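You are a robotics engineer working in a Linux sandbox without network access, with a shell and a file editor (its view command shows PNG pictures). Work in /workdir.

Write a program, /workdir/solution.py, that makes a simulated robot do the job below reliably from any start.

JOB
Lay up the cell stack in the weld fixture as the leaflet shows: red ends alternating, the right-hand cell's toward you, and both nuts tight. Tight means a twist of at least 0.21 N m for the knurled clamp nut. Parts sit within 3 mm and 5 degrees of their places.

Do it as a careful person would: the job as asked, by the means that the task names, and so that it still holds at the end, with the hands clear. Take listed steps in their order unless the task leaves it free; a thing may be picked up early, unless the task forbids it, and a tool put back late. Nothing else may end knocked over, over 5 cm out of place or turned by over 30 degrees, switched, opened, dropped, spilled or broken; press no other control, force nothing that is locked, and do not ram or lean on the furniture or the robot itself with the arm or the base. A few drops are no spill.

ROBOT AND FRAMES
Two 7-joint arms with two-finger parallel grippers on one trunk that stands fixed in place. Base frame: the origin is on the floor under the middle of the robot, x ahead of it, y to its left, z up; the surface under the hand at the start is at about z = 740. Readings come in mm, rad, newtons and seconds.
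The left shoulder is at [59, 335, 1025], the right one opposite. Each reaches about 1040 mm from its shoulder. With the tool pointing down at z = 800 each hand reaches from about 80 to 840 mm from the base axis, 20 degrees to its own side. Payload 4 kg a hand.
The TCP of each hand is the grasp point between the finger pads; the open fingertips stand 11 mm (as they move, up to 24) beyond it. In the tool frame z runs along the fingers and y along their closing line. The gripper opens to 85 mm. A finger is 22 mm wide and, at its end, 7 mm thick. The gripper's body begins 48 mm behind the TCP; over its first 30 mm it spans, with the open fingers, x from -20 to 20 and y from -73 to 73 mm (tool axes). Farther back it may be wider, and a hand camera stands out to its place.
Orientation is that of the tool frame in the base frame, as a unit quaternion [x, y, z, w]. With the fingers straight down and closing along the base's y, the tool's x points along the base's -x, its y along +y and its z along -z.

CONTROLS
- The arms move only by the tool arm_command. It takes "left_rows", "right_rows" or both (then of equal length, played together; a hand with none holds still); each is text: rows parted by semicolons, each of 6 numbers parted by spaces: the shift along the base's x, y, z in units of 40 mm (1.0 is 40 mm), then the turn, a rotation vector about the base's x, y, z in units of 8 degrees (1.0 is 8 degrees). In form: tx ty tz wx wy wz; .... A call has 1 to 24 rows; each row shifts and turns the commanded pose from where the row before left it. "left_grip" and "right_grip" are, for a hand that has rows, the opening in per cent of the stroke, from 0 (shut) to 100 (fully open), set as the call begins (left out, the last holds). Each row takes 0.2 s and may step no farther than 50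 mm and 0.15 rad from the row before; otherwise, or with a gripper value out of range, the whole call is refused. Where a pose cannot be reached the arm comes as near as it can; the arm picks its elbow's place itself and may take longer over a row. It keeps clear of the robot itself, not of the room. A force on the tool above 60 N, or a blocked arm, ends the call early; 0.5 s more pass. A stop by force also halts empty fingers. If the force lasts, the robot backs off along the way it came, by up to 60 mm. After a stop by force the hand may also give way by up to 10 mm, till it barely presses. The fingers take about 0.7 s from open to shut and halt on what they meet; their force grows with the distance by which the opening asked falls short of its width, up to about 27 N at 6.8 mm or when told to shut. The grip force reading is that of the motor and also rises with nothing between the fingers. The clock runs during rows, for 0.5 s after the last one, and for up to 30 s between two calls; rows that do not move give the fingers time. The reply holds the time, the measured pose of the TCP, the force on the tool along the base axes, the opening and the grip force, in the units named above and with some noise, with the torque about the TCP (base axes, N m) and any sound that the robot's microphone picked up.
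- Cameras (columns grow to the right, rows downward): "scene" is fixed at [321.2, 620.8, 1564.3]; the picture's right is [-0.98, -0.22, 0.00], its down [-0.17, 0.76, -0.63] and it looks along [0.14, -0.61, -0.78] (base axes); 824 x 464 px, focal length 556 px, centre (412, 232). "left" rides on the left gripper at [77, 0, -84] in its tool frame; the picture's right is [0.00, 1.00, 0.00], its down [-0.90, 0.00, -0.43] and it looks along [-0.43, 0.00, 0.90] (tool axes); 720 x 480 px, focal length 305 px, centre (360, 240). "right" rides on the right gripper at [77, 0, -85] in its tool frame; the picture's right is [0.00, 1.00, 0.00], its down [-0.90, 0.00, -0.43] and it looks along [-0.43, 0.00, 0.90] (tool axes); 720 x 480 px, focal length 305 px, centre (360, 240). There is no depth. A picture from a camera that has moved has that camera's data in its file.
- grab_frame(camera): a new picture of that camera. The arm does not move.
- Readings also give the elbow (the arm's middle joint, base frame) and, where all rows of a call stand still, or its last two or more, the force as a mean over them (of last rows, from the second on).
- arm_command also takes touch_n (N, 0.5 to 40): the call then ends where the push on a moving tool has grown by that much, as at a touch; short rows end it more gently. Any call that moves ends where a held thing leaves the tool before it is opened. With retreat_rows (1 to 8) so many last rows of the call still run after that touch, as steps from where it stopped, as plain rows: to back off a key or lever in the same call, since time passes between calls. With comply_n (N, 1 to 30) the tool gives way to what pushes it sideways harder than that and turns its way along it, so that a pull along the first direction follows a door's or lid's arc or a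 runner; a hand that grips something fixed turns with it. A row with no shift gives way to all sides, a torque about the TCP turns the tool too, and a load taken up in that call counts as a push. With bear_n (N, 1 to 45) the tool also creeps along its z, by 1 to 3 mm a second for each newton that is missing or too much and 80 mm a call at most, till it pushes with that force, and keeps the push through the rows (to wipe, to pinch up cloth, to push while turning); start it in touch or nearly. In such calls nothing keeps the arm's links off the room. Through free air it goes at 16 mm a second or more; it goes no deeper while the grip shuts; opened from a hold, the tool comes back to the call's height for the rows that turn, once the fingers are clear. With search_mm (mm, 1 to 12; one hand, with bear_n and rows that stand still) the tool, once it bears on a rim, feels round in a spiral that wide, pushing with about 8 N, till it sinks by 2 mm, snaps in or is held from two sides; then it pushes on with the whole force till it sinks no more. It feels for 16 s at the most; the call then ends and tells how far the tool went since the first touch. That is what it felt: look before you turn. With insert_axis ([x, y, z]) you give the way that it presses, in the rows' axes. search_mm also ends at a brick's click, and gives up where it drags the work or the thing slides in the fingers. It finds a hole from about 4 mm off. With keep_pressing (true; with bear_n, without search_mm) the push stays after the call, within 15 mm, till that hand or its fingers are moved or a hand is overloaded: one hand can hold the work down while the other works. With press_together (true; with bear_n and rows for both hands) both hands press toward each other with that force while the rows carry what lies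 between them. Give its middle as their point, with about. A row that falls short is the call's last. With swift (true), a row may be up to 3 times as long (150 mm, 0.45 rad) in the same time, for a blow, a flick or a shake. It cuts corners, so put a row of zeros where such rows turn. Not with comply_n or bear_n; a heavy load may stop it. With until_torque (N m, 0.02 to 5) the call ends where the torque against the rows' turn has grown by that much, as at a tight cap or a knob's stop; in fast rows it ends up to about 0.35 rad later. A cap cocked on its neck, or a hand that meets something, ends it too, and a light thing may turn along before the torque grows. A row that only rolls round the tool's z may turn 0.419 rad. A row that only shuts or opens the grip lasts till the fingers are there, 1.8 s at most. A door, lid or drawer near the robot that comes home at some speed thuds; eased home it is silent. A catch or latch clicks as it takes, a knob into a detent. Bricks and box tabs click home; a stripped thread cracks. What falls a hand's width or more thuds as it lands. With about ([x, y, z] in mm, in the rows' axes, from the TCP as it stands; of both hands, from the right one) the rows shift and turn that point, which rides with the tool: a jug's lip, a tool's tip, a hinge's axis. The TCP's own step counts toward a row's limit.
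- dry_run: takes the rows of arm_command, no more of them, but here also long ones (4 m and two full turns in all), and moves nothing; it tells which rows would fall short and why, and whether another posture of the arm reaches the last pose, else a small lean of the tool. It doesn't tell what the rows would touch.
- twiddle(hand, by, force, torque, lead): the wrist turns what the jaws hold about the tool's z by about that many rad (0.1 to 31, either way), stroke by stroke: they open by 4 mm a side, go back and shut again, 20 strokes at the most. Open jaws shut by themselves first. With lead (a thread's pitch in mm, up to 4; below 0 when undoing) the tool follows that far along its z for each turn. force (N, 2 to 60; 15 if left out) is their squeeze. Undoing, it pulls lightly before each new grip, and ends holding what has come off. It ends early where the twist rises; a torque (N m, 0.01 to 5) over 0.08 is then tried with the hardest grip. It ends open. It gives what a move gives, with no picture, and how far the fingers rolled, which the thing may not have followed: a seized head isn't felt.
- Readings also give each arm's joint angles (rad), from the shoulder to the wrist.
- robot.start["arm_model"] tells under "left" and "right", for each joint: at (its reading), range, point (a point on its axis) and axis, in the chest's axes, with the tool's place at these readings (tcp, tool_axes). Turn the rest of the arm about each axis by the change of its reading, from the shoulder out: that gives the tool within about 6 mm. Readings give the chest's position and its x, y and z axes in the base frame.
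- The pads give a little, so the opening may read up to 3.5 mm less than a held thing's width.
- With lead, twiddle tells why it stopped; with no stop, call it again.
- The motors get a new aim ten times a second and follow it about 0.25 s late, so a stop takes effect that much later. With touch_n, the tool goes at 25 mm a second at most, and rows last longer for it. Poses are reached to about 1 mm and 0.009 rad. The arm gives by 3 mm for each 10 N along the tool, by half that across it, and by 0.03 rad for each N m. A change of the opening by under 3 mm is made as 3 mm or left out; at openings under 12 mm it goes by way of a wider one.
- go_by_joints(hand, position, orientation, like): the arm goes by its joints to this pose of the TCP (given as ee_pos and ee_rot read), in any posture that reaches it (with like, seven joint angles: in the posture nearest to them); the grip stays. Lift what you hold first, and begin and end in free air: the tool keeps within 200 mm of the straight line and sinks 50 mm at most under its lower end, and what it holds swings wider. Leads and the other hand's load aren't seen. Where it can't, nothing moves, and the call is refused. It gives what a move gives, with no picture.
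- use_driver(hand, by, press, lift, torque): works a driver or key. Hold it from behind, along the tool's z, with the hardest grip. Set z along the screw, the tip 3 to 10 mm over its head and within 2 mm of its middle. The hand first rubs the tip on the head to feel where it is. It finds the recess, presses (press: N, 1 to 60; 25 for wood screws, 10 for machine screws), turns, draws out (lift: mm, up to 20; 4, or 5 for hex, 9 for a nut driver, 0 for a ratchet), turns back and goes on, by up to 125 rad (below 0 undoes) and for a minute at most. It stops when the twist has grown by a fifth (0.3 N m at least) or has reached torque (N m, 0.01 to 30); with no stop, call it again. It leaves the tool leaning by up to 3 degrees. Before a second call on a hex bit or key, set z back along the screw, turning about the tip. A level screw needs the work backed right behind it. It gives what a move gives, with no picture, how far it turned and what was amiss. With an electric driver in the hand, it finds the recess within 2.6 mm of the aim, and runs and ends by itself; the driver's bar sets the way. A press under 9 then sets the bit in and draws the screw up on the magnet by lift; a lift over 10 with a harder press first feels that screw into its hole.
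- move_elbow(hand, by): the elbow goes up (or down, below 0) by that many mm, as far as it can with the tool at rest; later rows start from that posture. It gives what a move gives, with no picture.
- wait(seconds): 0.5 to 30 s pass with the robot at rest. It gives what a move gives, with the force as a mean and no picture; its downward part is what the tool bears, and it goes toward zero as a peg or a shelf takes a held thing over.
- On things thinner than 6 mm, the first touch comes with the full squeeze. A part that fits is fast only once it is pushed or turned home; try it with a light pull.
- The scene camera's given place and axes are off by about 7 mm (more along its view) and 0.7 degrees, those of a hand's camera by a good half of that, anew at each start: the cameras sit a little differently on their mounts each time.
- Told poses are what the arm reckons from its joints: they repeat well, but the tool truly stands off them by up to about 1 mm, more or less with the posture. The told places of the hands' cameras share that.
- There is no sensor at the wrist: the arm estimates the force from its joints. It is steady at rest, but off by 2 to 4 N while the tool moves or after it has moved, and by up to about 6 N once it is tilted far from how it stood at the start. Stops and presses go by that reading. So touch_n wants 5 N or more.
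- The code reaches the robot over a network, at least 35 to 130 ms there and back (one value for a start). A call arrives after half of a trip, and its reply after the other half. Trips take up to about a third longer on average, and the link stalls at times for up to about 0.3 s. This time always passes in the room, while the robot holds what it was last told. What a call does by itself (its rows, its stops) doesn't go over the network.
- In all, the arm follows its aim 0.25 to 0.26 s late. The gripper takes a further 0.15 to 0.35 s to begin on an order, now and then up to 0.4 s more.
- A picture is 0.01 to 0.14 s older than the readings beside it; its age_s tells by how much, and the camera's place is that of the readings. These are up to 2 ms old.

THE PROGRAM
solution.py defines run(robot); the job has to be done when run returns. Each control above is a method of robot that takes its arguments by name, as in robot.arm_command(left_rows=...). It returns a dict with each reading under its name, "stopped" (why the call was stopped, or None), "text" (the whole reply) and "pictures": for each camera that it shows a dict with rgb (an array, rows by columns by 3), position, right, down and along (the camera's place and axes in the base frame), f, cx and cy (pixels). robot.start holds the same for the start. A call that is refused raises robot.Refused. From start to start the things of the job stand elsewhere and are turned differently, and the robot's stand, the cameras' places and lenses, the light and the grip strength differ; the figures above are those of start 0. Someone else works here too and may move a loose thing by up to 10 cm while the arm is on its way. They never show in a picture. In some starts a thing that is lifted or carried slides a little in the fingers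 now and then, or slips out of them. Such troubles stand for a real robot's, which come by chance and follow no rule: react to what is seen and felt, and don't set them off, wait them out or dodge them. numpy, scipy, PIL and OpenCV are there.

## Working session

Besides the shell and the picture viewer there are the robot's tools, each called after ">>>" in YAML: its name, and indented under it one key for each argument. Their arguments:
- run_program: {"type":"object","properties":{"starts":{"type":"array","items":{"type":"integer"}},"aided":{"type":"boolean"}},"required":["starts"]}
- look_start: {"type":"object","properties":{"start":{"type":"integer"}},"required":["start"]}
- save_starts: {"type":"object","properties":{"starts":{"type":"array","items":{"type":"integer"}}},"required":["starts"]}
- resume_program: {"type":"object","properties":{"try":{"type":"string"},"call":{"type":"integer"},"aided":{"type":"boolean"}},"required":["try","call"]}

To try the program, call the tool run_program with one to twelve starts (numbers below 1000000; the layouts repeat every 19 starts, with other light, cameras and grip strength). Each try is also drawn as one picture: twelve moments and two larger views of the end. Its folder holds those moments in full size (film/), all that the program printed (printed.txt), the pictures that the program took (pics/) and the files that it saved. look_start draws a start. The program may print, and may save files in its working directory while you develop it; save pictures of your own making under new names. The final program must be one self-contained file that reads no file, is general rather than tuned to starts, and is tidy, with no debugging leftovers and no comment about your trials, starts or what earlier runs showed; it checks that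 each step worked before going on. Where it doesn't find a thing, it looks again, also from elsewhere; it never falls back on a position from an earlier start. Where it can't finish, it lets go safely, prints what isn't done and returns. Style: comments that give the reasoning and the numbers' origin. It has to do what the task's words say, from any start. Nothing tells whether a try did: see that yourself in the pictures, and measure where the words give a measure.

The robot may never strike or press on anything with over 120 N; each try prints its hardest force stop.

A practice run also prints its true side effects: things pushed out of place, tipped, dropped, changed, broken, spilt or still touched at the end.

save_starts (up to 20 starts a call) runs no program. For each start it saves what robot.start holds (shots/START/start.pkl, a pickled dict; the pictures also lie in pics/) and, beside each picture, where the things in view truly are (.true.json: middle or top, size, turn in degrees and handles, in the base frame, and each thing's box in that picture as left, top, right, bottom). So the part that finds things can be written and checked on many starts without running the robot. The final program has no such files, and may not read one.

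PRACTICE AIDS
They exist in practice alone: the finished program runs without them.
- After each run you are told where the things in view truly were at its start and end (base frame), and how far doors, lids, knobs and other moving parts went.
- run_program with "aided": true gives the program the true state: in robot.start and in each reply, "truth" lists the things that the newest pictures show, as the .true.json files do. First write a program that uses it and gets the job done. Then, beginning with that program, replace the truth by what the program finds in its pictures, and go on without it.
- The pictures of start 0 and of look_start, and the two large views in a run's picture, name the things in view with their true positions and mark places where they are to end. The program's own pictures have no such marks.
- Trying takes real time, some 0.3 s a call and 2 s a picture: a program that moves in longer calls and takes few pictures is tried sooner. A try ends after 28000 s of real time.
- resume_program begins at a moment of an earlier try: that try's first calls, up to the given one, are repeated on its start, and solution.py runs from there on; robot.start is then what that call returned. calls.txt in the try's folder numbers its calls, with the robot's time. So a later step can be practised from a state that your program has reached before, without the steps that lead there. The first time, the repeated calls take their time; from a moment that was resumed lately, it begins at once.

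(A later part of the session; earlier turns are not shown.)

```bash
cd /workdir/dev; cat p30_kinds.py p40_view.py
```

```text
# ---------------------------------------------------------------- the things of the job
# Sizes in mm, measured by fitting these shapes to close pictures. Each thing's frame is under
# the middle of its foot; in the finished stack its axes are the fixture's (x away from the
# robot, y to the left), or those turned by half a turn.

class Kind(Shape):
    """A sort of thing: its shape, and the patches of colour by which it is first spotted."""

    def __init__(self, name, count, height, period, step):
        super().__init__(step)
        self.name, self.count, self.height = name, count, height
        self.period = period        # the turn (degrees) after which it looks the same; 0: round
        self.mass = 0.0             # kg, where it matters
        self.patches = []           # (colour, points); the search starts from the very first point

    def paint(self, colour, xs, ys, z):
        self.patches.append((colour, np.array([(x, y, z) for x in xs for y in ys], float)))

    def paint_ring(self, colour, half_x, half_y, z):
        a = np.radians(np.arange(15, 360, 30))
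        self.patches.append((colour, np.c_[half_x * np.cos(a), half_y * np.sin(a), z + 0 * a]))


PITCH = 30.33           # of the cells and the separators' slots
PLATE_Y = 63.4          # the pressure plates' slots
STUD_Y = 96.0
TERMINAL_X = 55.0
FLOOR, COMB_TOP, STUD_TOP = 14.0, 62.0, 128.0


def make_fixture():
    kind = Kind('weld fixture', 1, STUD_TOP, 180, 3.0)
    kind.frame(0, 0, 12.2, 96.9, 116.9)
    kind.solid((-96.9, -116.9, 0), (96.9, 116.9, 12.2))
    for a in (-1, 1):
        # The combs' walls are upright to 58.3; above that their teeth are chamfered.
        kind.solid((a * 74.8, -80, 0), (a * 92, 80, 58.3))
        kind.solid((a * 77.3, -78, 58.3), (a * 89.5, 78, COMB_TOP))
        kind.edge((a * 92, -80, 58.3), (a * 92, 80, 58.3), a * X, a * X)
        kind.edge((a * 92, -80, FLOOR), (a * 92, 80, FLOOR), a * X, a * X)
        for b in (-1, 1):
            kind.ring(a * 86, b * 106, 14.35, 3.7)
            kind.edge((a * 74.8, b * 80, 58.3), (a * 92, b * 80, 58.3), Z, b * Y)
            kind.edge((a * 92, b * 80, FLOOR), (a * 92, b * 80, 58.3), a * X, b * Y)
            for tooth in ((2, PITCH - 2), (PITCH + 2, 59), (68, 80)):
                for z in (FLOOR, 58.3):
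                    kind.edge(*[(a * 74.8, b * y, z) for y in tooth], -a * X, -a * X)
                for y in tooth:
                    kind.edge((a * 74.8, b * y, FLOOR), (a * 74.8, b * y, 58.3), -a * X, -a * X)
        kind.rod(0, a * STUD_Y, 7, FLOOR, 104)
        kind.rod(0, a * STUD_Y, 4, 104, STUD_TOP)
        kind.ring(0, a * STUD_Y, 104, 7)
        kind.ring(0, a * STUD_Y, STUD_TOP, 3.3)
    for a in (-1, 1):
        kind.paint('cream', (a * 84,), (15, -15, 45, -45, 74, -74), COMB_TOP)
        kind.paint('slate', (-75, -55, -35, 35, 55, 75), (a * 109,), FLOOR)
        kind.paint('no slate', (-70, -45, 45, 70), (a * 124,), FLOOR)
    kind.paint('slate', (-30, 0, 30), (-50, 0, 50), FLOOR)
    return kind


def make_leaflet():
    """An A3 tent card, 424 wide, that leans back by 30 degrees from its foot line."""
    kind = Kind('leaflet', 1, 260, 360, 6.0)
    for z in range(0, 260, 20):
        kind.solid((0.577 * z, -215, z), (200, 215, z + 20))
    return kind


def make_sheet(name, count, thickness, height, colour):
    kind = Kind(name, count, height, 180, 2.0)
    kind.bevel = 0.5
    kind.block((-80, -thickness / 2, 0), (80, thickness / 2, height))
    # Only the top edge spans the whole length when it is seen from above.
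    for a in (-1, 1):
        kind.paint(colour, (a * 73, a * 77), (0,), height)
        kind.paint('no ' + colour, (a * 85, a * 90), (0,), height)
    kind.paint(colour, np.arange(-60, 61, 20), (0,), height)
    return kind


def make_cell():
    """Its x points to the red end."""
    kind = Kind('cell', 4, 91, 360, 2.0)
    kind.mass = 0.72
    kind.block((-73.8, -13, 0), (73.8, 13, 91))
    kind.frame(0, 0, 91.6, 10.2, 5.1)                   # the vent
    for a, colour in ((1, 'red'), (-1, 'dark')):
        kind.frame(a * TERMINAL_X, 0, 94.2, 10, 8.6)
        kind.solid((a * 45, -8.6, 91), (a * 65, 8.6, 94.2))
        kind.edge((a * 24.15, -12, 91), (a * 24.15, 12, 91), Z, Z)
        kind.paint(colour, (a * 28, a * 40.5, a * 69.5), (-8, 8), 91)
        kind.paint('pale', (a * 51, a * 59), (-4, 4), 94.2)
    kind.paint('pale', (-19, -8, 8, 19), (-8, 0, 8), 91)
    return kind


def make_carrier():
    kind = Kind('busbar carrier', 1, 25, 360, 2.5)
    kind.solid((-74, -66, 0), (74, 66, 8))
    kind.solid((-14.7, -110, 0), (14.7, 110, 8))
    kind.solid((-9.1, -50, 8), (9.1, 50, 24.6))
    kind.frame(0, 0, 24.6, 9.1, 50)
    kind.frame(-30.5, -46.2, 8, 8.7, 12.15)             # the red label
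    kind.frame(-TERMINAL_X, 0, 8, 13.15, 27.15)
    kind.paint('red', (-36, -25), (-54.5, -38), 8)
    kind.paint('dark', (-4, 4), (-40, -15, 15, 40), 25)
    kind.paint('dark', (-28, 32), (-25, 0, 25), 8)
    for a in (-1, 1):
        kind.edge((a * 74, -66, 8), (a * 74, 66, 8), Z, Z)
        kind.edge((-14.7, a * 110, 8), (14.7, a * 110, 8), Z, Z)
        kind.ring(0, a * STUD_Y, 8, 4.55)
        for b in (-1, 1):
            kind.edge((b * 14.7, a * 66, 8), (b * 74, a * 66, 8), Z, Z)
            kind.edge((b * 14.7, a * 66, 8), (b * 14.7, a * 110, 8), Z, Z)
        kind.frame(TERMINAL_X, a * PITCH, 8, 13.15, 27.15)
        kind.frame(-TERMINAL_X, a * 1.5 * PITCH, 8, 13.15, 11.7)
        kind.paint('dark', (-10, 10), (a * 78, a * 104), 8)
        kind.paint('bench', (a * TERMINAL_X,), (-45, -15, 15, 45), 4)
    return kind


def make_nut():
    kind = Kind('clamp nut', 2, 15.5, 0, 1.5)
    kind.ring(0, 0, 15, 14.65)
    kind.ring(0, 0, 15, 4.4)
    kind.rod(0, 0, 14.5, 0, 15)
    kind.paint_ring('brass', 10, 10, 15)
    kind.paint_ring('no brass', 25, 25, 10)
    kind.paint_ring('bench', 27, 27, 8)
    return kind


def make_lug(name, colour):
    kind = Kind(name, 1, 22.2, 180, 1.2)
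    kind.frame(0, 0, 2, 12, 10.5)
    kind.solid((-12, -10.5, 0), (12, 10.5, 2))
    kind.rod(0, 0, 7.75, 2, 20.3)
    kind.ring(0, 0, 20.3, 7.75)
    kind.ring(0, 0, 22.2, 4)
    kind.paint_ring(colour, 6.2, 6.2, 19)
    kind.paint('metal', (0,), (0,), 22.2)
    kind.paint('metal', (-9.5, 9.5), (-8, 8), 2)
    kind.paint_ring('bench', 24, 24, 6)
    return kind


def make_bridge():
    kind = Kind('bridge busbar', 3, 20, 180, 1.5)
    kind.frame(0, 0, 2.5, 12, 26)
    kind.solid((-12, -26, 0), (12, 26, 2.4))
    kind.block((-12, -7.9, 2.5), (12, 7.9, 17.8))
    kind.paint('orange', (0, -8, 8), (0, -4, 4), 19)
    for a in (-1, 1):
        kind.paint('metal', (-8, 0, 8), (a * 17, a * 23), 2.5)
    kind.paint_ring('bench', 24, 38, 5)
    return kind


FIXTURE, LEAFLET = make_fixture(), make_leaflet()
SEPARATOR = make_sheet('separator', 3, 3, 80, 'yellow')
PLATE = make_sheet('pressure plate', 2, 7.6, 83.5, 'pale')
CELL, CARRIER, NUT, BRIDGE = make_cell(), make_carrier(), make_nut(), make_bridge()
RED_LUG, BLACK_LUG = make_lug('red pole lug', 'red'), make_lug('black pole lug', 'dark')
PARTS = (CELL, CARRIER, SEPARATOR, PLATE, BRIDGE, NUT, RED_LUG, BLACK_LUG)      # large ones first


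def fingertip(width):
    """How far the fingertips stand beyond the TCP: the fingers swing on links 57 mm long."""
    return math.sqrt(57.15 ** 2 - (36.6 - (85 - width) / 2) ** 2) - 32.9


def make_fingers(width):
    """The fingers and their links at an opening, in the tool frame."""
    shape, tip, half = Shape(2.0), fingertip(width), width / 2
    shape.solid((-20, -40, -90), (20, 40, -52))
    for a in (-1, 1):
        for half_x, y0, y1, z0, z1 in ((11, half, half + 7.5, tip - 7, tip),
                                       (11, half, half + 12, tip - 41, tip - 7),
                                       (13.5, half, half + 21, tip - 46, tip - 41),
                                       (13.5, half, half + 31, tip - 62, tip - 46),
                                       (18, half / 2, 62 + width / 7, -100, tip - 58)):
            shape.solid((-half_x, a * y0, z0), (half_x, a * y1, z1))
    return shape


def make_gripper(width):
    """The fingers with the gripper's body, the camera and the wrist."""
    shape = make_fingers(width)
    shape.solid((-55, -45, -130), (45, 45, -80))
    shape.solid((60, -25, -125), (102, 25, -80))
    shape.solid((-55, -55, -310), (88, 55, -125))
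    return shape


def make_open_pads():
    """The edges of the open fingers that show their place to the hand's own camera."""
    shape = Shape(1.0)
    for a in (-1, 1):
        shape.edge((-11, a * 42.55, -24), (-11, a * 42.55, 8), -a * Y, -a * Y)
        shape.edge((-8, a * 42.55, 11), (8, a * 42.55, 11), -a * Y, -a * Y)
        shape.edge((11, a * 43.9, -26.5), (11, a * 48.8, -26.5), X, X)
        for y in (43.9, 48.8):
            shape.edge((11, a * y, -26.5), (11, a * y, 7), X, X)
    return shape


# ---------------------------------------------------------------- pictures

BENCH_Z = 740.0

# The hand camera in the tool frame, as the task gives it.
MOUNT = pose((76.85, 0, -84.55), pitch=-25.48) @ pose(yaw=90)

# Ranges of log(red / green), log(blue / green) and log(brightest / 128), taken from samples
# of each material in pictures whose light is evened out on the green bench mat.
COLOURS = {'bench': ((-0.45, -0.12), (-0.33, -0.04), (-0.8, 0.5)),
           'slate': ((-0.55, -0.05), (0.0, 0.45), (-0.8, 0.8)),
           'cream': ((-0.06, 0.2), (-0.3, 0.08), (0.05, 9)),
           'pale': ((-0.12, 0.18), (-0.2, 0.18), (-0.2, 9)),
           'dark': ((-0.15, 0.25), (-0.2, 0.28), (-9, 0.0)),
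           'red': ((0.35, 9), (-0.2, 9), (-9, 9)),
           'orange': ((0.28, 9), (-9, -0.3), (-9, 9)),
           'yellow': ((-0.1, 0.32), (-9, -0.25), (-9, 9)),
           'brass': ((-0.08, 0.28), (-1.3, 0.0), (-0.4, 9)),
           'metal': ((-0.06, 0.85), (-1.3, 0.0), (-0.4, 9))}


class View:
    """One picture of a hand's camera."""

    def __init__(self, picture, width, errors):
        self.f = picture['f']
        self.centre = np.array([picture['cx'], picture['cy']]) - 0.5
        self.told = pose(picture['position'])
        axes = np.transpose([picture['right'], picture['down'], picture['along']])
        self.told[:3, :3] = Rotation.from_matrix(axes).as_matrix()
        self.correct(errors)
        self.image = cv2.GaussianBlur(np.asarray(picture['rgb'], np.float32), (0, 0), 0.7)
        self.size = np.array(self.image.shape[1::-1])
        self.maps = {}
        # The mat is the only green thing; scaling it to one value takes out exposure and cast.
        some = self.image[::4, ::4].reshape(-1, 3)
        mat = some[(some[:, 1] > 1.12 * some[:, 0]) & (some[:, 1] > 1.03 * some[:, 2]) & (some[:, 1] > 40)]
        if len(mat) > 200:
            self.image *= np.float32((100, 128, 108) / np.median(mat, 0))
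        self.open = np.ones(self.image.shape[:2], np.uint8)
        for low, high in make_fingers(width).boxes:
            corners = self.project(carry(self.tool, list(itertools.product(*zip(low - 1, high + 1)))))
            cv2.fillConvexPoly(self.open, cv2.convexHull(np.round(corners).astype(np.int32)), 0)

    def correct(self, errors):
        """Takes in what the told figures are off by: the camera on its mount (6 numbers), the
        fingers (3) and the whole arm (3)."""
        told = shifted(self.told, errors[9:12])
        self.camera, self.tool = told @ nudge(errors[:6]), told @ inv(MOUNT) @ pose(errors[6:9])
        self.back = inv(self.camera)

    def project(self, points):
        seen = carry(self.back, points)
        return self.centre + self.f * seen[..., :2] / np.maximum(seen[..., 2:], 1)

    def on_plane(self, pixels, z):
        """Where the rays through these pixels meet a level plane."""
        rays = np.c_[(pixels - self.centre) / self.f, np.ones(len(pixels))] @ self.camera[:3, :3].T
        return self.camera[:3, 3] + rays * (z - self.camera[2, 3]) / np.minimum(rays[:, 2:], -1e-3)

    def read(self, image, pixels, margin=0):
        """An image's values at these pixels, 0 outside of it."""
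        inside = ((pixels >= margin) & (pixels <= self.size - 1 - margin)).all(-1)
        index = (np.where(inside[..., None], pixels, 0) + 0.5).astype(np.int32)
        return image[index[..., 1], index[..., 0]] * inside

    def shows(self, points, margin=0):
        """Which points are in the picture and not behind the fingers."""
        return self.read(self.open, self.project(points), margin) > 0

    def looks_down_on(self, points, degrees):
        """Which points are seen at no more than this angle from straight above."""
        ray = self.camera[:3, 3] - points
        return ray[..., 2] > np.linalg.norm(ray, axis=-1) * math.cos(math.radians(degrees))

    def sample(self, pixels):
        pixels = pixels.astype(np.float32)
        return cv2.remap(self.image, pixels[..., 0], pixels[..., 1], cv2.INTER_CUBIC,
                         borderMode=cv2.BORDER_REPLICATE)

    def colour(self, name):
        """How well each pixel fits a colour, from 0 to 1; 'no red' is the opposite of 'red'."""
        if not self.maps:
            red, green, blue = cv2.split(np.log(self.image + 4))
            tones = (red - green, blue - green, np.maximum(np.maximum(red, green), blue) - math.log(132))
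            for key, ranges in COLOURS.items():
                inside = [np.minimum(tone - low, high - tone) for tone, (low, high) in zip(tones, ranges)]
                self.maps[key] = np.clip(0.5 + np.minimum.reduce(inside) / 0.08, 0, 1)
        if name not in self.maps:
            self.maps[name] = 1 - self.maps[name[3:]]
        return self.maps[name]


def colour_match(view, patches, places, turn):
    """How well the picture's colours fit a thing, turned by the pose `turn`, at each of these
    places: a product over its patches, in which one wrong patch leaves a quarter."""
    score = np.ones(len(places))
    for colour, points in patches:
        left = np.flatnonzero(score > 0.4)
        pixels = view.project(places[left, None] + points @ turn[:3, :3].T)
        shown = view.read(view.open, pixels)
        fitting = (view.read(view.colour(colour), pixels) * shown).sum(1)
        # A patch that is out of sight counts as doubtful, not as wrong.
        score[left] *= (0.004 + (fitting + 0.003) / (shown.sum(1) + 0.01)) ** 0.25
    return score


def colour_at(view, kind, T, alone=False):
    """The same at one pose; alone: whatever lies round the thing."""
    patches = [patch for patch in kind.patches if not (alone and patch[0].startswith(('no ', 'bench')))]
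    return colour_match(view, patches, T[None, :3, 3], T)[0]


def guesses(view, kind, z, yaws, most):
    """The likeliest upright poses of a thing with its foot at height z, by colour alone: each
    pixel of its first colour is taken for its first point, at each of the turns."""
    colour, anchor = kind.patches[0][0], kind.patches[0][1][0]
    radius = max(np.abs(points[:, :2]).max() for _, points in kind.patches)
    grain = 4.0 if kind.count == 1 and radius > 115 else 2.0
    rows, columns = np.nonzero(view.colour(colour) * view.open > 0.4)
    spots = view.on_plane(np.c_[columns, rows], z + anchor[2])
    spots = spots[view.looks_down_on(spots, 65 if grain > 2 else 52)]
    spots = spots[np.unique(np.round(spots[:, :2] / grain) @ (1, 1e4), return_index=True)[1]]
    places, scores = [], []
    for yaw in yaws:
        places.append(spots - carry(pose(yaw=yaw), anchor))
        scores.append(colour_match(view, kind.patches, places[-1], pose(yaw=yaw)))
    places, scores, turns = np.concatenate(places), np.concatenate(scores), np.repeat(yaws, len(spots))
    found = []
    while len(found) < most and scores.max(initial=0) > 0.45:
        best = scores.argmax()
        off, turn = np.linalg.norm(places - places[best], axis=1), wrap(turns - turns[best], kind.period or 360)
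        # Colours fit over a range of poses; its middle is the best guess.
        weight = np.exp((scores - scores[best]) / 0.02) * (off < 6 * grain) * (np.abs(turn) < 40)
        weight /= weight.sum()
        found.append((scores[best], pose(weight @ places, turns[best] + weight @ turn)))
        scores[off < 8 * grain] = 0
    return found
```

```bash
cd /workdir/dev; cat p50_hand.py p60_bench.py
```

```text
# ---------------------------------------------------------------- the arms

class Trouble(Exception):
    """A step did not work out as it should."""


DOWN = pose(pitch=180)
WRIST = 309.5           # from the TCP back to the middle of the wrist (arm_model)
ARM = 720.0             # shoulder to wrist is 735 with the elbow straight; the rest is kept in hand
OPEN = 85.0
CLEAR_Z = BENCH_Z + 150     # 20 mm over the studs and the finished stack


def stance(numbers):
    """A tool pose from its place, its lean (a level rotation vector) and its turn, in degrees."""
    return nudge([*numbers[:5], 0]) @ pose(yaw=numbers[5]) @ DOWN


class Hand:
    """One arm. Its aim is kept in the frame of its own camera's pictures, so that what is seen
    can be commanded directly, whatever the told poses are off by."""

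    def __init__(self, robot, side):
        self.robot, self.side = robot, side
        self.sign = 1 if side == 'left' else -1
        self.shoulder = np.array([59, 335 * self.sign, 1025.0])
        # The last joint's range lies nearly all on one side of the start's turn, mirrored.
        self.mid_yaw = 140.0 * self.sign
        self.errors = np.zeros(12)          # see View.correct
        self.told_error = np.zeros(3)
        self.far_x = math.inf               # it crosses the bench no farther out than this
        self.load = self.hold = None        # the thing it holds, and the tool's pose in that thing's frame
        self.note(robot.start)
        self.aim = self.tool

    def note(self, reply):
        self.reply = reply
        self.width = reply[self.side + '_width']
        self.force = np.array(reply[self.side + '_wrist_force'], float)

    @property
    def tool(self):
        """The measured pose of the TCP."""
        T = pose(self.reply[self.side + '_ee_pos'] + self.told_error)
        T[:3, :3] = Rotation.from_quat(self.reply[self.side + '_ee_rot']).as_matrix()
        return T

    def numbers(self, T):
        """The inverse of stance, with the turn counted within the last joint's range."""
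        axis = np.cross(-Z, T[:3, 2])
        lean = axis / max(norm(axis), 1e-9) * math.degrees(math.atan2(norm(axis), -T[2, 2]))
        yaw = yaw_of(nudge([0, 0, 0, *-lean]) @ T)
        return np.array([*T[:3, 3], *lean[:2], self.mid_yaw + wrap(yaw - self.mid_yaw)])

    def slack(self, T, mass=0.0):
        """By how many mm a tool pose is within the arm's length and, with a load of so many kg,
        within its strength: the shoulder stalls at a moment of about 3500 kg mm, toward which the
        arm's own 4.2 kg count at the wrist (three quarters) and at the TCP."""
        tool = T[:3, 3] - self.shoulder
        wrist = tool - WRIST * T[:3, 2]
        moment = 3.13 * norm(wrist[:2]) + (1.04 + mass) * norm(tool[:2])
        return min(ARM - norm(wrist), (3400 - moment) / 4.2)

    def turn_left(self, T):
        """About how many degrees the last joint is from the nearer end of its range."""
        wrist = T[:3, 3] - WRIST * T[:3, 2] - self.shoulder
        turn = self.sign * (self.numbers(T)[5] - math.degrees(math.atan2(wrist[1], wrist[0])))
        return min(turn, 335 - turn)

    def in_reach(self, T, about, mass=0.0, most=60):
        """The pose leant about a point, wrist toward the shoulder, till the arm is long enough."""
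        axis = unit(np.cross(T[:3, 2], about - self.shoulder))
        for lean in range(most + 1):
            leant = nudge([*about, *axis * lean]) @ shifted(T, -about)
            if self.slack(leant, mass) >= 0:
                break
        return leant

    def aloft(self, T):
        """The pose over T at which the fingers and their load clear all that is on the bench."""
        bulk = solids([(make_fingers(self.width), np.eye(4))] + ([(self.load.kind, inv(self.hold))] if self.load else []))
        for _ in range(3):
            T = shifted(T, max(0, CLEAR_Z - bounds(moved(bulk, T))[0][:, 2].min()) * Z)
            T = self.in_reach(T, T[:3, 3], self.load.kind.mass if self.load else 0)
        return T

    def path(self, goals, pace):
        """Poses, one for each row, from the aim through the goals. A leg starts and ends
        gently; a row is at most pace mm long, and turns by a fifth as many degrees."""
        poses = [self.aim]
        for goal in goals:
            a, b = self.numbers(poses[-1]), self.numbers(goal)
            length = max(norm(b[:3] - a[:3]), 5 * norm(b[3:] - a[3:])) / pace
            count = math.ceil(length) + (2 if length > 1.3 else 1)
            steps = np.minimum(np.minimum(np.arange(count), np.arange(count)[::-1]) + 1, 2)
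            poses += [stance(a + (b - a) * share) for share in np.cumsum(steps) / steps.sum()]
        return poses

    @staticmethod
    def rows(poses):
        return ';'.join(' '.join('%.6f' % n for n in (*(b[:3, 3] - a[:3, 3]) / 40, *turn_of(b @ inv(a)) / 8))
                        for a, b in zip(poses, poses[1:]))

    def command(self, poses, width=None, **options):
        """Plays the poses as rows. Tells whether they ran to their end."""
        if width is not None:
            options[self.side + '_grip'] = float(np.clip(100 * width / OPEN, 0, 100))
        for i in range(0, len(poses) - 1, 24):
            part = poses[i:i + 25]
            self.note(self.robot.arm_command(**{self.side + '_rows': self.rows(part)}, **options))
            self.aim = part[-1]
            if self.reply['stopped']:
                self.aim = self.tool
                return False
        return True

    def follow(self, poses, width=None):
        """Goes through free air, and checks that it got there."""
        if not self.command(poses, width):
            raise Trouble('the %s arm was stopped: %s' % (self.side, self.reply['stopped']))
        miss = inv(self.aim) @ self.tool
        if norm(miss[:3, 3]) > 8 or norm(turn_of(miss)) > 3:
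            self.aim = self.tool
            raise Trouble('the %s arm fell short of its aim' % self.side)

    def move(self, goal, pace=30.0, width=None):
        self.follow(self.path([goal], pace), width)

    def travel(self, goal, width=None):
        """Goes up, across and down to a pose; the fingers change their opening up there."""
        up, over = self.aloft(self.aim), self.aloft(goal)
        if norm(up - self.aim) > 1:
            self.move(up)
        way = [shifted(T, (self.far_x - T[0, 3]) * X) for T in (up, over) if T[0, 3] > self.far_x]
        if norm(over[:2, 3] - up[:2, 3]) < 120:
            way = []
        self.follow([self.aim] + [self.aloft(T) for T in self.path([*way, over], 33.0)[1:]], width)
        if norm(over - goal) > 1:
            self.move(goal)

    def feel(self, goal, force=7.0, pace=4.0):
        """Goes slowly toward a pose, and tells whether it touched something on the way."""
        return not self.command(self.path([goal], pace), touch_n=force)

    def grip(self, width):
        self.command([self.aim] * 2, width)

    def allows(self, goals):
        """Asks the robot whether its joints can follow a way through these poses."""
        poses = self.path(goals, 400.0)
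        return 'fall short' not in self.robot.dry_run(**{self.side + '_rows': self.rows(poses[:25])})['text']

    def picture(self):
        view = View(self.robot.grab_frame(camera=self.side)['pictures'][self.side], self.width, self.errors)
        self.told_error = self.told_error + view.tool[:3, 3] - self.tool[:3, 3]
        self.aim = view.tool
        if self.load:
            self.load.pose = view.tool @ inv(self.hold)
        return view

    def overlooking(self, target, height, yaw, lean=0.0):
        """A pose from which the camera, so many mm above a point, has it in the open part of its
        picture, between the fingers and the near edge."""
        T = pose(yaw=yaw) @ pose(pitch=-lean) @ DOWN
        sight = T[:3, :3] @ MOUNT[:3, :3] @ (0, -0.2, 1)
        T = shifted(T, target + sight * height / sight[2] - T[:3, :3] @ MOUNT[:3, 3])
        return self.aloft(self.in_reach(T, target))


# ---------------------------------------------------------------- what is where

def settle(views, kind, T, spread, reach, others=(), about=None):
    """Fits a thing's pose to the edges that lie within so many mm of it in some pictures. spread
    tells how far it may shift and turn in the frame `about` (its top, unless given). Gives the
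    pose and, for each picture, the share of its visible edges that are met."""
    about = T @ pose((0, 0, kind.height)) if about is None else about
    rest = inv(about) @ T
    pixels = max(3.0, reach * views[-1].f / norm(about[:3, 3] - views[-1].camera[:3, 3]))
    reaches = np.geomspace(pixels, 2, 2 + int(math.log2(pixels / 1.5)))
    x, met = fit(lambda x: [(view, kind, about @ nudge(x) @ rest, others) for view in views], spread, reaches)
    return about @ nudge(x) @ rest, np.array([m.sum() / (len(m) + 5) for m in met])


def calibrate(views, T):
    """From pictures of the fixture at about T, taken from three sides with the fingers open:
    the errors of camera and fingers, the fixture's pose, and how well the edges are met."""
    pads, unmasked = make_open_pads(), copy.copy(views[0])
    unmasked.open = np.ones_like(unmasked.open)

    def scene(x, with_pads):
        for view in (*views, unmasked):
            view.correct(np.r_[x[:9], 0, 0, 0])
        return ([(view, FIXTURE, T @ nudge(x[9:]), ()) for view in views]
                + [(unmasked, pads, unmasked.tool, ())] * with_pads)

    # The fingers are so near that they only come within reach of the fit in its second part.
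    spread = (4, 4, 6, 0.5, 0.5, 0.5, 0.7, 0.7, 0.7, 6, 6, 1, 0.1, 0.1, 3)
    x, _ = fit(lambda x: scene(x, False), spread, (14, 8, 4))
    x, met = fit(lambda x: scene(x, True), spread, (6, 3, 2), x)
    return x[:9], T @ nudge(x[9:]), min(m.sum() / (len(m) + 5) for m in met)


def loose_spread(kind):
    """Tall things may lean in or on a rack; low ones lie flat."""
    if kind.height > 50:
        return 5, 5, 4, 2.5, 1.5, 5
    return 4, 4, 1.5, 0.3, 0.3, 15 if kind.period else 1e-3


def best_fit(views, kind, starts, others):
    """The best of the fits of a loose thing from some starting poses, and its score."""
    fits = [settle(views, kind, T, loose_spread(kind), 6, others) for T in starts]
    return max(((T, met.mean()) for T, met in fits), key=lambda one: one[1])


def sightings(view, kind, others):
    """Things of a kind in one picture, as (score, pose). True ones score 0.55 to 0.8 where they
    are seen well, look-alikes up to 0.4."""
    # Between two turns that are tried, the farthest patch moves by about 6 mm.
    radius = max(np.abs(points[:, :2]).max() for _, points in kind.patches)
    yaws = np.linspace(0, kind.period, max(1, math.ceil(kind.period * radius / 340)), endpoint=False)
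    foot = BENCH_Z + {SEPARATOR: 6, PLATE: 6, CELL: 3}.get(kind, 0)     # the racks' floors are 6 mm up
    found = []
    for _, T in guesses(view, kind, foot, yaws, kind.count + 2):
        # A lug's foot is nearly square, so colours can't tell its turn.
        turns = (0, 45, 90, 135) if kind in (RED_LUG, BLACK_LUG) else (0,)
        T, edges = best_fit([view], kind, [T @ pose(yaw=turn) for turn in turns], others)
        found.append((edges * colour_at(view, kind, T), T))
    return found


class Thing:
    def __init__(self, kind, T, loose=True):
        self.kind, self.pose, self.loose = kind, T, loose
        self.snags = []         # turns of the hand at which the fingers failed to get round it

    @property
    def top(self):
        return carry(self.pose, (0, 0, self.kind.height))


class Bench:
    """All that is known to stand on the bench, and where its mat has been seen bare."""

    GRID = np.stack(np.meshgrid(np.arange(150, 1050, 4.0), np.arange(-700, 700, 4.0), [BENCH_Z], indexing='ij'), -1)

    def __init__(self):
        self.things = []
        self.bare = np.zeros(self.GRID.shape[:2], bool)

    def of(self, kind):
        return [thing for thing in self.things if thing.kind is kind]

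    def others(self, but=None):
        return [(thing.kind, thing.pose) for thing in self.things if thing is not but]

    def bare_share(self, points):
        """How many of these points lie over mat that has been seen."""
        index = np.round((points[..., :2] - self.GRID[0, 0, 0, :2]) / 4).astype(int)
        index = np.clip(index, 0, np.array(self.bare.shape) - 1)
        return self.bare[index[..., 0], index[..., 1]].mean(-1)

    def add_leaflet(self, fixture):
        """The leaflet stands where its foot best fills the gap in the mat behind the fixture."""
        def points(xs, ys):
            return np.array(list(itertools.product(xs, ys, [0])), float)

        places = carry(fixture, points(range(120, 340, 4), range(-150, 150, 8)))
        inside = points((6, 40), range(-205, 206, 10))
        outside = np.r_[points([-4], range(-205, 206, 10)), points(range(5, 60, 5), (-222, 222))]
        fits = []
        for yaw in np.arange(-20, 20.1, 1.5):
            shares = [self.bare_share(places[:, None] + carry(pose(yaw=yaw), some)) for some in (outside, inside)]
            score = shares[0] - shares[1]
            fits.append((score.max(), yaw, score.argmax()))
        _, yaw, best = max(fits)
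        self.things.append(Thing(LEAFLET, pose(places[best], yaw), loose=False))

    def judges(self, view, thing):
        """Whether a picture would have to show a thing well, if it is still there."""
        points = carry(thing.pose, np.concatenate([points for _, points in thing.kind.patches]))
        shown = view.shows(points, 5)
        for shape, T in self.others(thing):
            shown &= ~shape.hides(carry(inv(T), view.camera[:3, 3]), carry(inv(T), points), 1.0)
        return shown.mean() > 0.9 and view.looks_down_on(thing.top, 40)

    def refit(self, views, thing):
        """A tall thing's foot is easily taken for an edge of its rack, so upright is tried too."""
        upright = pose(thing.top - thing.kind.height * Z, yaw_of(thing.pose))
        starts = [thing.pose, upright] if tilt_of(thing.pose) > 1 else [thing.pose]
        return best_fit(views, thing.kind, starts, self.others(thing))

    def check(self, view, thing):
        """Gives the pose of a thing that is within a few mm of where it was, or else forgets it."""
        T, edges = self.refit([view], thing)
        if edges * colour_at(view, thing.kind, T, alone=True) > 0.3:
            return T
        log('  forget', thing.kind.name, show(thing.pose), edges, colour_at(view, thing.kind, T, True))  # dbg
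        self.things.remove(thing)
        return None

    def take_in(self, views):
        """Brings the record up to date from new pictures."""
        for view in views:
            points = self.GRID[:, :, 0]
            self.bare |= ((view.read(view.colour('bench') * view.open, view.project(points)) > 0.5)
                          & view.looks_down_on(points, 55))
            for thing in [thing for thing in self.things if thing.loose and self.judges(view, thing)]:
                self.check(view, thing)
        known = len(self.things)
        for kind in PARTS:
            if len(self.of(kind)) < kind.count:
                found = [one for view in views for one in sightings(view, kind, self.others())]
                for score, T in sorted(found, key=lambda one: -one[0]):
                    if score > 0.48 and len(self.of(kind)) < kind.count and self.has_room(kind, T):
                        self.things.append(Thing(kind, T))
        # One picture leaves depth and lean rather open; several from different sides don't.
        for thing in self.things[known:]:
            some = [view for view in views if view.shows(thing.top) and view.looks_down_on(thing.top, 55)]
            thing.pose = self.refit(some or views, thing)[0]
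            log('  new', thing.kind.name, show(thing.pose))  # dbg

    def has_room(self, kind, T):
        """A new thing can't be inside a known one, nor be a second sighting of it."""
        top = carry(T, (0, 0, kind.height))
        return (all(norm(thing.top - top) > 20 for thing in self.things)
                and gap(solids([(kind, T)]), solids(self.others())) > -5)
```

```bash
cd /workdir/dev; cat p70_plan.py p80_job.py p90_dbg.py
```

```text
# ---------------------------------------------------------------- the leaflet's steps

class Place:
    """Where a thing belongs. entry: from how high over its seat it runs in its guides."""

    def __init__(self, name, kind, at, entry, yaw=0):
        self.name, self.kind, self.pose, self.entry = name, kind, pose(at, yaw), entry
        self.thing = None

    def poses(self, T):
        """All the poses in which the thing sits right, with the fixture at T."""
        return [T @ self.pose @ pose(yaw=turn) for turn in range(0, 360, self.kind.period or 90)]


CARRIER_Z, TERMINAL_Z = FLOOR + 91, FLOOR + 94.2


def make_steps():
    """The leaflet's steps 2 to 6. The robot stands on the fixture's -x side, so the right-hand
    cell is the one at -y, and its red end is toward the robot at a turn of 180 degrees."""
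    sides = (('left', 1), ('right', -1))
    sheets = [Place('middle separator', SEPARATOR, (0, 0, FLOOR), COMB_TOP - FLOOR)]
    sheets += [Place(side + ' separator', SEPARATOR, (0, a * PITCH, FLOOR), COMB_TOP - FLOOR) for side, a in sides]
    sheets += [Place(side + ' plate', PLATE, (0, a * PLATE_Y, FLOOR), COMB_TOP - FLOOR) for side, a in sides]
    # The cells that have to be turned round go first, while the separators can still give way.
    cells = [Place('cell %d from the right' % (n + 1), CELL, (0, (n - 1.5) * PITCH, FLOOR), PLATE.height, 180 * (1 - n % 2))
             for n in (2, 0, 1, 3)]
    carrier = [Place('carrier', CARRIER, (0, 0, CARRIER_Z), STUD_TOP - CARRIER_Z)]
    nuts = [Place(side + ' nut', NUT, (0, a * STUD_Y, STUD_TOP), 0) for side, a in sides]
    bars = [Place('far %s bridge' % side, BRIDGE, (TERMINAL_X, a * PITCH, TERMINAL_Z), 5) for side, a in sides]
    bars += [Place('near bridge', BRIDGE, (-TERMINAL_X, 0, TERMINAL_Z), 5),
             Place('black lug', BLACK_LUG, (-TERMINAL_X, 1.5 * PITCH, TERMINAL_Z), 5),
             Place('red lug', RED_LUG, (-TERMINAL_X, -1.5 * PITCH, TERMINAL_Z), 5)]
    return sheets + cells + carrier + nuts + bars


# ---------------------------------------------------------------- ways to hold and move a thing

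class Grasp:
    """A way to hold a thing: the fingers close along the y of a frame that is turned by yaw, and
    reach down to the height `low` on it. lean tips the wrist toward the camera's side."""

    def __init__(self, kind, yaw, width, low, lean, cost):
        self.kind, self.yaw, self.width, self.low, self.lean, self.cost = kind, yaw, width, low, lean, cost
        self.frame = pose((0, 0, (low + kind.height) / 2), yaw)
        sine, cosine = abs(math.sin(math.radians(lean))), math.cos(math.radians(lean))
        beyond = ((kind.height - low) / 2 - 11 * sine) / cosine     # the fingers are 22 mm wide
        self.pose = self.frame @ pose(pitch=-lean) @ DOWN @ pose((0, 0, beyond - fingertip(width)))


def make_grasps(kind, sides, lows, best_lean):
    return [Grasp(kind, yaw, width, low, lean, abs(lean - best_lean) / 12 + (lean / 25) ** 4 + lows.index(low))
            for yaw, width in sides for low in lows for lean in range(-48, 49, 6)]


ROUND = range(0, 360, 30)
GRASPS = {SEPARATOR: make_grasps(SEPARATOR, ((0, 3), (180, 3)), (58,), 18),
          PLATE: make_grasps(PLATE, ((0, 8), (180, 8)), (64, 72), 18),
          CELL: make_grasps(CELL, ((0, 26), (180, 26)), (77,), 12),
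          CARRIER: make_grasps(CARRIER, ((90, 18.5), (270, 18.5)), (11,), 0),
          NUT: make_grasps(NUT, [(yaw, 30) for yaw in ROUND], (4,), 0),
          BRIDGE: make_grasps(BRIDGE, ((0, 16), (180, 16), (90, 24), (270, 24)), (7.5,), 0),
          RED_LUG: make_grasps(RED_LUG, [(yaw, 15.5) for yaw in ROUND], (7.5,), 0),
          BLACK_LUG: make_grasps(BLACK_LUG, [(yaw, 15.5) for yaw in ROUND], (7.5,), 0)}


def opening(width, play):
    """Openings under 12 mm are reached by way of a wider one, so none is used."""
    return max(14.0, width + play)


PICK_PLAY, PUT_PLAY = 14.0, 8.0


def strain(hand, T, kind):
    """A cost for coming near the end of the arm's reach or of its last joint's range."""
    slack = hand.slack(T, kind.mass)
    turn = hand.turn_left(T) if slack >= 0 else -90
    if turn < -10:
        return math.inf
    return max(0, 2 - slack / 20) + max(0, 2 - turn / 8) + abs(hand.numbers(T)[5]) / 600


def clearance(T, width, play, obstacles):
    """The room that the gripper has at a pose, both shut on a thing and opened from it."""
    return gap(solids([(make_gripper(w), T) for w in (width, opening(width, play))]), obstacles, 10.0)


def crowding(room):
    return math.inf if room < 1.0 else max(0, 8 - room) / 3


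def pick_pose(hand, grasp, T):
    """A far thing may be taken a little askew; the fingers square it up as they shut."""
    return hand.in_reach(T @ grasp.pose, carry(T, grasp.frame[:3, 3]), grasp.kind.mass, 8)


def pick_costs(hands, kind, T, obstacles, snags=()):
    """What it costs to take up a thing at T, for each hand and grasp that can."""
    costs = {}
    for hand, grasp in itertools.product(hands, GRASPS[kind]):
        if hand.slack(T @ grasp.pose, kind.mass) > -45:
            tool = pick_pose(hand, grasp, T)
            cost = strain(hand, tool, kind) + norm(turn_of(inv(tool) @ T @ grasp.pose))
            cost += sum(5 for yaw in snags if abs(wrap(yaw_of(tool) - yaw, 180)) < 35)
            if cost < math.inf:
                cost += crowding(clearance(tool, grasp.width, PICK_PLAY, obstacles))
            if cost < math.inf:
                costs[hand, grasp] = cost + grasp.cost
    return costs


def put_costs(holds, T, entry, obstacles, short=0.0):
    """The same for setting a thing down at T, or letting it go so many mm short of that."""
    costs = {}
    for hand, grasp in holds:
        tool = T @ grasp.pose
        cost = strain(hand, shifted(tool, (entry + 15) * Z), grasp.kind)
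        if cost < math.inf:
            cost += crowding(clearance(shifted(tool, short * Z), grasp.width, PUT_PLAY, obstacles))
        if cost < math.inf:
            costs[hand, grasp] = cost
    return costs


def place_costs(holds, place, fixture, obstacles):
    """The least cost of filling a place, and the thing's pose there, for each hand and grasp."""
    if place.kind is NUT:       # it is spun down about the tool's axis, and the wrist needs room to turn
        holds = [(hand, grasp) for hand, grasp in holds if grasp.lean == 0]
    best = {}
    for T in place.poses(fixture):
        for (hand, grasp), cost in put_costs(holds, T, place.entry, obstacles, 20 * (place.kind is CELL)).items():
            if place.kind is NUT:
                cost += (170 - hand.turn_left(T @ grasp.pose)) / 40
            if cost < best.get((hand, grasp), (math.inf,))[0]:
                best[hand, grasp] = cost, T
    return best


class Move:
    def __init__(self, cost, hand, grasp, thing, goal):
        self.cost, self.hand, self.grasp, self.thing, self.goal = cost, hand, grasp, thing, goal


def direct_moves(hands, bench, thing, place, fixture):
    """The ways to take a thing to its place in one go."""
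    obstacles = solids(bench.others(thing))
    picks = pick_costs(hands, thing.kind, thing.pose, obstacles, thing.snags)
    return [Move(picks[hold] + cost, *hold, thing, T)
            for hold, (cost, T) in place_costs(picks, place, fixture, obstacles).items()]


def free_spots(bench, thing, fixture):
    """Poses on bare mat with room round them, those nearest to the fixture's front first."""
    low, high = (corner for corner in bounds(solids([(thing.kind, np.eye(4))])))
    low, high = low.min(0) - 12, high.max(0) + 12
    foot = np.array(list(itertools.product(np.arange(low[0], high[0] + 4, 5), np.arange(low[1], high[1] + 4, 5), [0])))
    places = carry(fixture, list(itertools.product(range(-300, 61, 20), range(-400, 501, 20), [0])))
    places = places[np.argsort(np.linalg.norm(places - carry(fixture, (-190, 0, 0)), axis=1))]
    yaws = range(0, thing.kind.period or 90, 90)
    bare = np.array([bench.bare_share(places[:, None] + carry(pose(yaw=yaw), foot)) == 1 for yaw in yaws])
    obstacles = solids(bench.others(thing))
    for i, j in zip(*np.nonzero(bare.T)):
        T = pose(places[i], yaws[j])
        if gap(solids([(thing.kind, T)]), obstacles) > 20:
            yield T


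def staging_moves(hands, bench, thing, place, fixture):
    """The ways to take a thing to a free spot from which it can go to its place."""
    obstacles = solids(bench.others(thing))
    picks = pick_costs(hands, thing.kind, thing.pose, obstacles, thing.snags)
    finals = place_costs(list(itertools.product(hands, GRASPS[thing.kind])), place, fixture, obstacles)
    moves, spots = [], 0
    for T in free_spots(bench, thing, fixture) if picks and finals else ():
        puts = put_costs(picks, T, 0, obstacles)
        again = pick_costs(hands, thing.kind, T, obstacles) if puts else {}
        rest = min((again[hold] + finals[hold][0] for hold in again if hold in finals), default=None)
        if rest is not None:
            moves += [Move(picks[hold] + cost + rest, *hold, thing, T) for hold, cost in puts.items()]
            spots += 1
            if spots == 12:
                break
    return moves


# ---------------------------------------------------------------- the job

class Job:
    def __init__(self, robot):
        self.robot = robot
        self.hands = [Hand(robot, 'right'), Hand(robot, 'left')]
        self.bench = Bench()
        self.places = make_steps()
        self.fixture = None
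        self.busy = None        # the hand that is out over the bench

    # ------------------------------------------------------------ looking round

    def park(self, hand):
        hand.travel(stance([330, 400 * hand.sign, 1050, 0, 0, 50 * hand.sign]), OPEN)

    def use(self, hand):
        """Only one hand is over the bench at a time."""
        for other in self.hands:
            if other is not hand and self.busy in (other, None):
                self.park(other)
        self.busy = hand

    def look(self, hand, target, height, yaw, lean=0.0):
        self.use(hand)
        hand.travel(hand.overlooking(target, height, yaw, lean), OPEN)
        return hand.picture()

    def spot_fixture(self):
        views = [View(self.robot.start['pictures'][hand.side], OPEN, hand.errors) for hand in self.hands]
        found = [one for view in views for one in guesses(view, FIXTURE, BENCH_Z, np.arange(-20, 21, 4), 1)]
        return max(found, key=lambda one: one[0])[1]

    def calibrate(self, hand, T):
        """Measures a hand's camera against the fixture, seen from three sides."""
        views = [self.look(hand, carry(T, (0, 0, 30)), 260, hand.sign * yaw, lean)
                 for yaw, lean in ((5, 15), (90, 0), (180, -20))]
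        errors, T, quality = calibrate(views, guesses(views[2], FIXTURE, BENCH_Z, np.arange(-20, 21, 4), 1)[0][1])
        if self.fixture is None:
            self.fixture = Thing(FIXTURE, pose((*T[:2, 3], BENCH_Z), yaw_of(T)), loose=False)
            self.bench.things.append(self.fixture)
        hand.errors = np.r_[errors, self.fixture.pose[:3, 3] - T[:3, 3]]
        log('calibrated', hand.side, hand.errors, quality, show(T))  # dbg
        for view in views:
            view.correct(hand.errors)
        return views

    def sweep(self, hand):
        """Pictures of a hand's half of the bench: behind the fixture, the rack, and the front."""
        s, middle = hand.sign, self.fixture.pose[:3, 3]
        back, front = ((200, 420), (420, 170)) if s > 0 else ((0, -260), (-290, -60))
        stations = [((120, y, 0), 320, 180, -22) for y in back] + [((40, 270 * s, 50), 290, 5, 0)]
        stations += [((-150, y, 0), 320, 5, -8) for y in front]
        return [self.look(hand, middle + at, height, s * yaw, lean) for at, height, yaw, lean in stations]

    def survey(self):
        T, views = self.spot_fixture(), []
        for hand in self.hands:
            views += self.calibrate(hand, T) + self.sweep(hand)
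            T = self.fixture.pose
        self.bench.take_in(views)
        self.bench.add_leaflet(T)
        for hand in self.hands:
            hand.far_x = T[0, 3] + 120

    # ------------------------------------------------------------ taking up

    def inspect(self, move):
        """Looks at a thing from close above, and tells whether it is still where it was."""
        hand, thing = move.hand, move.thing
        before = thing.pose
        yaw = hand.numbers(pick_pose(hand, move.grasp, before))[5]
        # From a little to one side, a tall thing shows its face, and with that its lean.
        aside = pose(yaw=yaw)[:3, 1] * (55 if thing.kind.height > 50 else 0)
        aside *= np.sign(aside @ (hand.shoulder - thing.top))
        view = self.look(hand, thing.top + aside, 200, yaw, min(max(move.grasp.lean, -12), 12))
        T = self.bench.check(view, thing)
        thing.pose = before if T is None else T
        self.bench.take_in([view])
        change = inv(before) @ thing.pose
        log('  inspect', thing in self.bench.things, show(change))  # dbg
        return view if thing in self.bench.things and norm(change[:3, 3]) < 5 and norm(turn_of(change)) < 5 else None

    def pick(self, move, view):
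        hand, grasp, thing = move.hand, move.grasp, move.thing
        kind = thing.kind
        over = (kind.height - grasp.low + 8) * Z
        hand.travel(shifted(pick_pose(hand, grasp, thing.pose), over), opening(grasp.width, PICK_PLAY))
        close = hand.picture()
        T, (_, edges) = settle([view, close], kind, thing.pose, loose_spread(kind), 2.5, self.bench.others(thing))
        log('  hover', round(edges, 2), round(colour_at(close, kind, T, True), 2), show(inv(thing.pose) @ T), show(T))  # dbg
        if edges < 0.25:
            raise Trouble('the %s is no longer where it was' % kind.name)
        thing.pose = T
        tool = pick_pose(hand, grasp, T)
        hand.move(shifted(tool, over - 3 * Z))
        if hand.feel(tool) and hand.tool[2, 3] > tool[2, 3] + 2.5:
            thing.snags.append(yaw_of(tool))
            raise Trouble('the fingers met something beside the %s' % kind.name)
        hand.grip(0)
        log('  gripped', hand.width, hand.reply[hand.side + '_finger_force'], hand.force, show(inv(tool) @ hand.tool))  # dbg
        if not max(grasp.width - 5, 0.5) < hand.width < grasp.width + 2.5:
            hand.grip(opening(grasp.width, PICK_PLAY))
            raise Trouble('the fingers did not shut on the %s as they should' % kind.name)
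        # The pads square the thing up, so only its place and its pitch between them are left open.
        T = inv(T @ grasp.frame) @ hand.tool
        hand.hold = grasp.frame @ pose((T[0, 3], 0, T[2, 3]), pitch=math.degrees(math.atan2(-T[0, 2], -T[2, 2]))) @ DOWN
        hand.load, hand.grasp, thing.loose = thing, grasp, False
        hand.move(shifted(hand.aim, 30 * Z), 10.0)
        log('  lifted', hand.width, hand.force)  # dbg

    # ------------------------------------------------------------ setting down

    def sight(self, hand, goal, anchor):
        """Takes a picture, and from it measures both how the thing sits in the fingers and where
        its goal is, so that the camera's and the arm's errors drop out."""
        view, thing = hand.picture(), hand.load
        spread = (3, 0.3, 3, 0.2, 4, 0.3 if thing.kind in (SEPARATOR, PLATE, CELL, CARRIER, BRIDGE) else 3)
        T, (edges,) = settle([view], thing.kind, thing.pose, spread, 3, (), thing.pose @ hand.grasp.frame)
        log('  in hand', round(edges, 2), show(inv(thing.pose @ hand.grasp.frame) @ T @ hand.grasp.frame), 'w', hand.width)  # dbg
        thing.pose, hand.hold = T, inv(T) @ view.tool
        if anchor is None:
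            return goal
        T, (edges,) = settle([view], anchor.kind, anchor.pose, (1, 1, 1, 0.1, 0.1, 0.2), 2, self.bench.others(anchor),
                          pose(carry(anchor.pose, (0, 0, 60 * (anchor.kind is FIXTURE)))))
        log('  anchor', round(edges, 2), show(inv(goal) @ T @ inv(anchor.pose) @ goal))  # dbg
        return T @ inv(anchor.pose) @ goal

    def let_go(self, hand, T):
        """Opens the fingers from a thing that is to rest at T, and draws them up off it."""
        thing, grasp = hand.load, hand.grasp
        hand.grip(opening(grasp.width, PUT_PLAY))
        thing.pose, hand.load = T, None
        hand.move(shifted(hand.aim, (thing.kind.height - grasp.low + 10) * Z), 8.0)

    def set_down(self, hand, goal):
        thing = hand.load
        hand.travel(shifted(goal @ hand.hold, 25 * Z))
        self.sight(hand, goal, None)
        hand.move(shifted(goal @ hand.hold, 6 * Z))
        hand.feel(shifted(goal @ hand.hold, -4 * Z))
        log('  set down', show(inv(goal) @ hand.tool @ inv(hand.hold)), hand.force)  # dbg
        self.let_go(hand, goal)
        thing.loose = True

    def line_up(self, hand, place, goal):
        """Brings the thing to just over its guides, and gives its goal as seen from there."""
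        anchor = self.bench.of(CARRIER)[0] if place.kind in (BRIDGE, RED_LUG, BLACK_LUG) else self.fixture
        hand.travel(shifted(goal @ hand.hold, (place.entry + 15) * Z))
        seen = self.sight(hand, goal, anchor)
        for height in (7, 4):
            hand.move(shifted(seen @ hand.hold, (place.entry + height) * Z))
            seen = self.sight(hand, goal, anchor)
            miss = inv(seen) @ hand.load.pose
            log('  miss', show(miss))  # dbg
            if norm(miss[:2, 3]) < 0.5 and norm(turn_of(miss)) < 0.5:
                break
        return seen

    def insert(self, hand, place, goal):
        thing, grasp = hand.load, hand.grasp
        seen = self.line_up(hand, place, goal)
        # Beside a neighbour the fingers can't follow a cell to the floor; it slides the last bit.
        obstacles = solids(self.bench.others(thing))
        short = next(z for z in range(40) if clearance(shifted(goal @ hand.hold, z * Z), grasp.width, PUT_PLAY, obstacles) > 1 or z == 39)
        hand.move(shifted(seen @ hand.hold, (place.entry + 1.5) * Z))
        touched = hand.feel(shifted(seen @ hand.hold, (short or -3) * Z), 8.0)
        left = (inv(seen) @ hand.tool @ inv(hand.hold))[2, 3]
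        log('  fed', touched, 'short', short, show(inv(seen) @ hand.tool @ inv(hand.hold)), hand.force)  # dbg
        if left > short + 3:
            hand.picture()  # dbg
            raise Trouble('the %s did not go in' % place.name)
        if place.kind is NUT:
            self.tighten(hand)
        self.let_go(hand, goal)
        place.thing = thing

    def tighten(self, hand):
        for _ in range(6):
            hand.note(self.robot.twiddle(hand=hand.side, by=31, force=20, torque=0.3, lead=1.25))
            hand.aim = hand.tool
            log('  twiddle', hand.reply['text'][:900], hand.numbers(hand.aim))  # dbg
            if 'twist' in hand.reply['text']:
                break

    def confirm(self, hand, place):
        thing = place.thing
        view = self.look(hand, thing.top, 170, hand.numbers(hand.aim)[5])
        T, (edges,) = settle([view], thing.kind, thing.pose, (2, 1, 3, 0.5, 1, 2), 3, self.bench.others(thing))
        log('  confirm', round(edges, 2), show(inv(thing.pose) @ T))  # dbg
        if thing.kind is CARRIER:
            thing.pose = T

    # ------------------------------------------------------------ the steps

    def choose(self, moves, entry):
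        """The cheapest of the moves that the arm's joints allow."""
        for move in sorted(moves, key=lambda move: move.cost)[:12]:
            hand, take, leave = move.hand, pick_pose(move.hand, move.grasp, move.thing.pose), move.goal @ move.grasp.pose
            self.use(hand)
            if hand.allows([hand.aloft(take), take, hand.aloft(take), hand.aloft(leave), shifted(leave, (entry + 15) * Z), leave]):
                return move
            log('  not allowed', hand.side, hand.numbers(take), hand.numbers(leave))  # dbg
        return None

    def advance(self, place):
        """Makes one move toward filling a place."""
        things = [thing for thing in self.bench.of(place.kind) if thing.loose]
        for planner in (direct_moves, staging_moves):
            moves = [move for thing in things for move in planner(self.hands, self.bench, thing, place, self.fixture.pose)]
            move = self.choose(moves, place.entry * (planner is direct_moves))
            if move:
                break
        else:
            raise Trouble('no %s can be reached' % place.kind.name)
        log(place.name, planner.__name__, move.hand.side, 'cost %.1f' % move.cost, 'grasp', move.grasp.yaw, move.grasp.lean, move.grasp.low, show(move.thing.pose), '->', show(move.goal))  # dbg
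        view = self.inspect(move)
        if view:
            self.pick(move, view)
            if planner is direct_moves:
                self.insert(move.hand, place, move.goal)
                self.confirm(move.hand, place)
            else:
                self.set_down(move.hand, move.goal)

    def do(self):
        self.survey()
        for place in self.places:
            for _ in range(6):
                if not place.thing:
                    self.advance(place)
        self.park(self.busy)


def run(robot):
    robot = Recorder(robot)  # dbg
    try:
        Job(robot).do()
    except Trouble as trouble:
        print('Not done:', trouble)
    finally:  # dbg
        robot.save()  # dbg


import pickle, time  # dbg
np.set_printoptions(precision=2, suppress=True, linewidth=200)
CALLS = [0, 0.0]
def log(*a): print('[%d %.0fs]' % tuple(CALLS), *a)
def show(T): return '(%.2f %.2f %.2f | %.2f %.2f %.2f)' % (*T[:3, 3], *Rotation.from_matrix(T[:3, :3]).as_euler('ZYX', degrees=True)[::-1])
class Recorder:
    def __init__(self, robot):
        self.robot, self.start, self.tape, self.t0 = robot, robot.start, [], time.time()
        self.tape.append(('start', {}, self.thin(robot.start)))
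    def thin(self, r):
        r = dict(r)
        if r.get('pictures'): r['pictures'] = {c: {k: v for k, v in p.items() if k != 'rgb'} for c, p in r['pictures'].items()}
        return r
    def __getattr__(self, name):
        f = getattr(self.robot, name)
        if name == 'Refused': return f
        def call(**kw):
            try: r = f(**kw)
            except self.robot.Refused as e:
                self.tape.append((name, kw, str(e))); log('REFUSED', name, str(e)[:300]); raise
            self.tape.append((name, kw, self.thin(r))); CALLS[0] += 1; CALLS[1] = r.get('t', CALLS[1])
            extra = [l for l in r['text'].splitlines() if 'sound' in l.lower() or 'heard' in l.lower() or 'microph' in l.lower()]
            if extra or (r.get('stopped') and 'touch_n' not in kw): log('   !!', name, r.get('stopped'), extra)
            return r
        return call
    def save(self):
        if type(self.robot).__name__ != 'Replay': pickle.dump(self.tape, open('tape.pkl', 'wb'))
        log('real time', round(time.time() - self.t0), 'cpu', round(time.process_time()))
```

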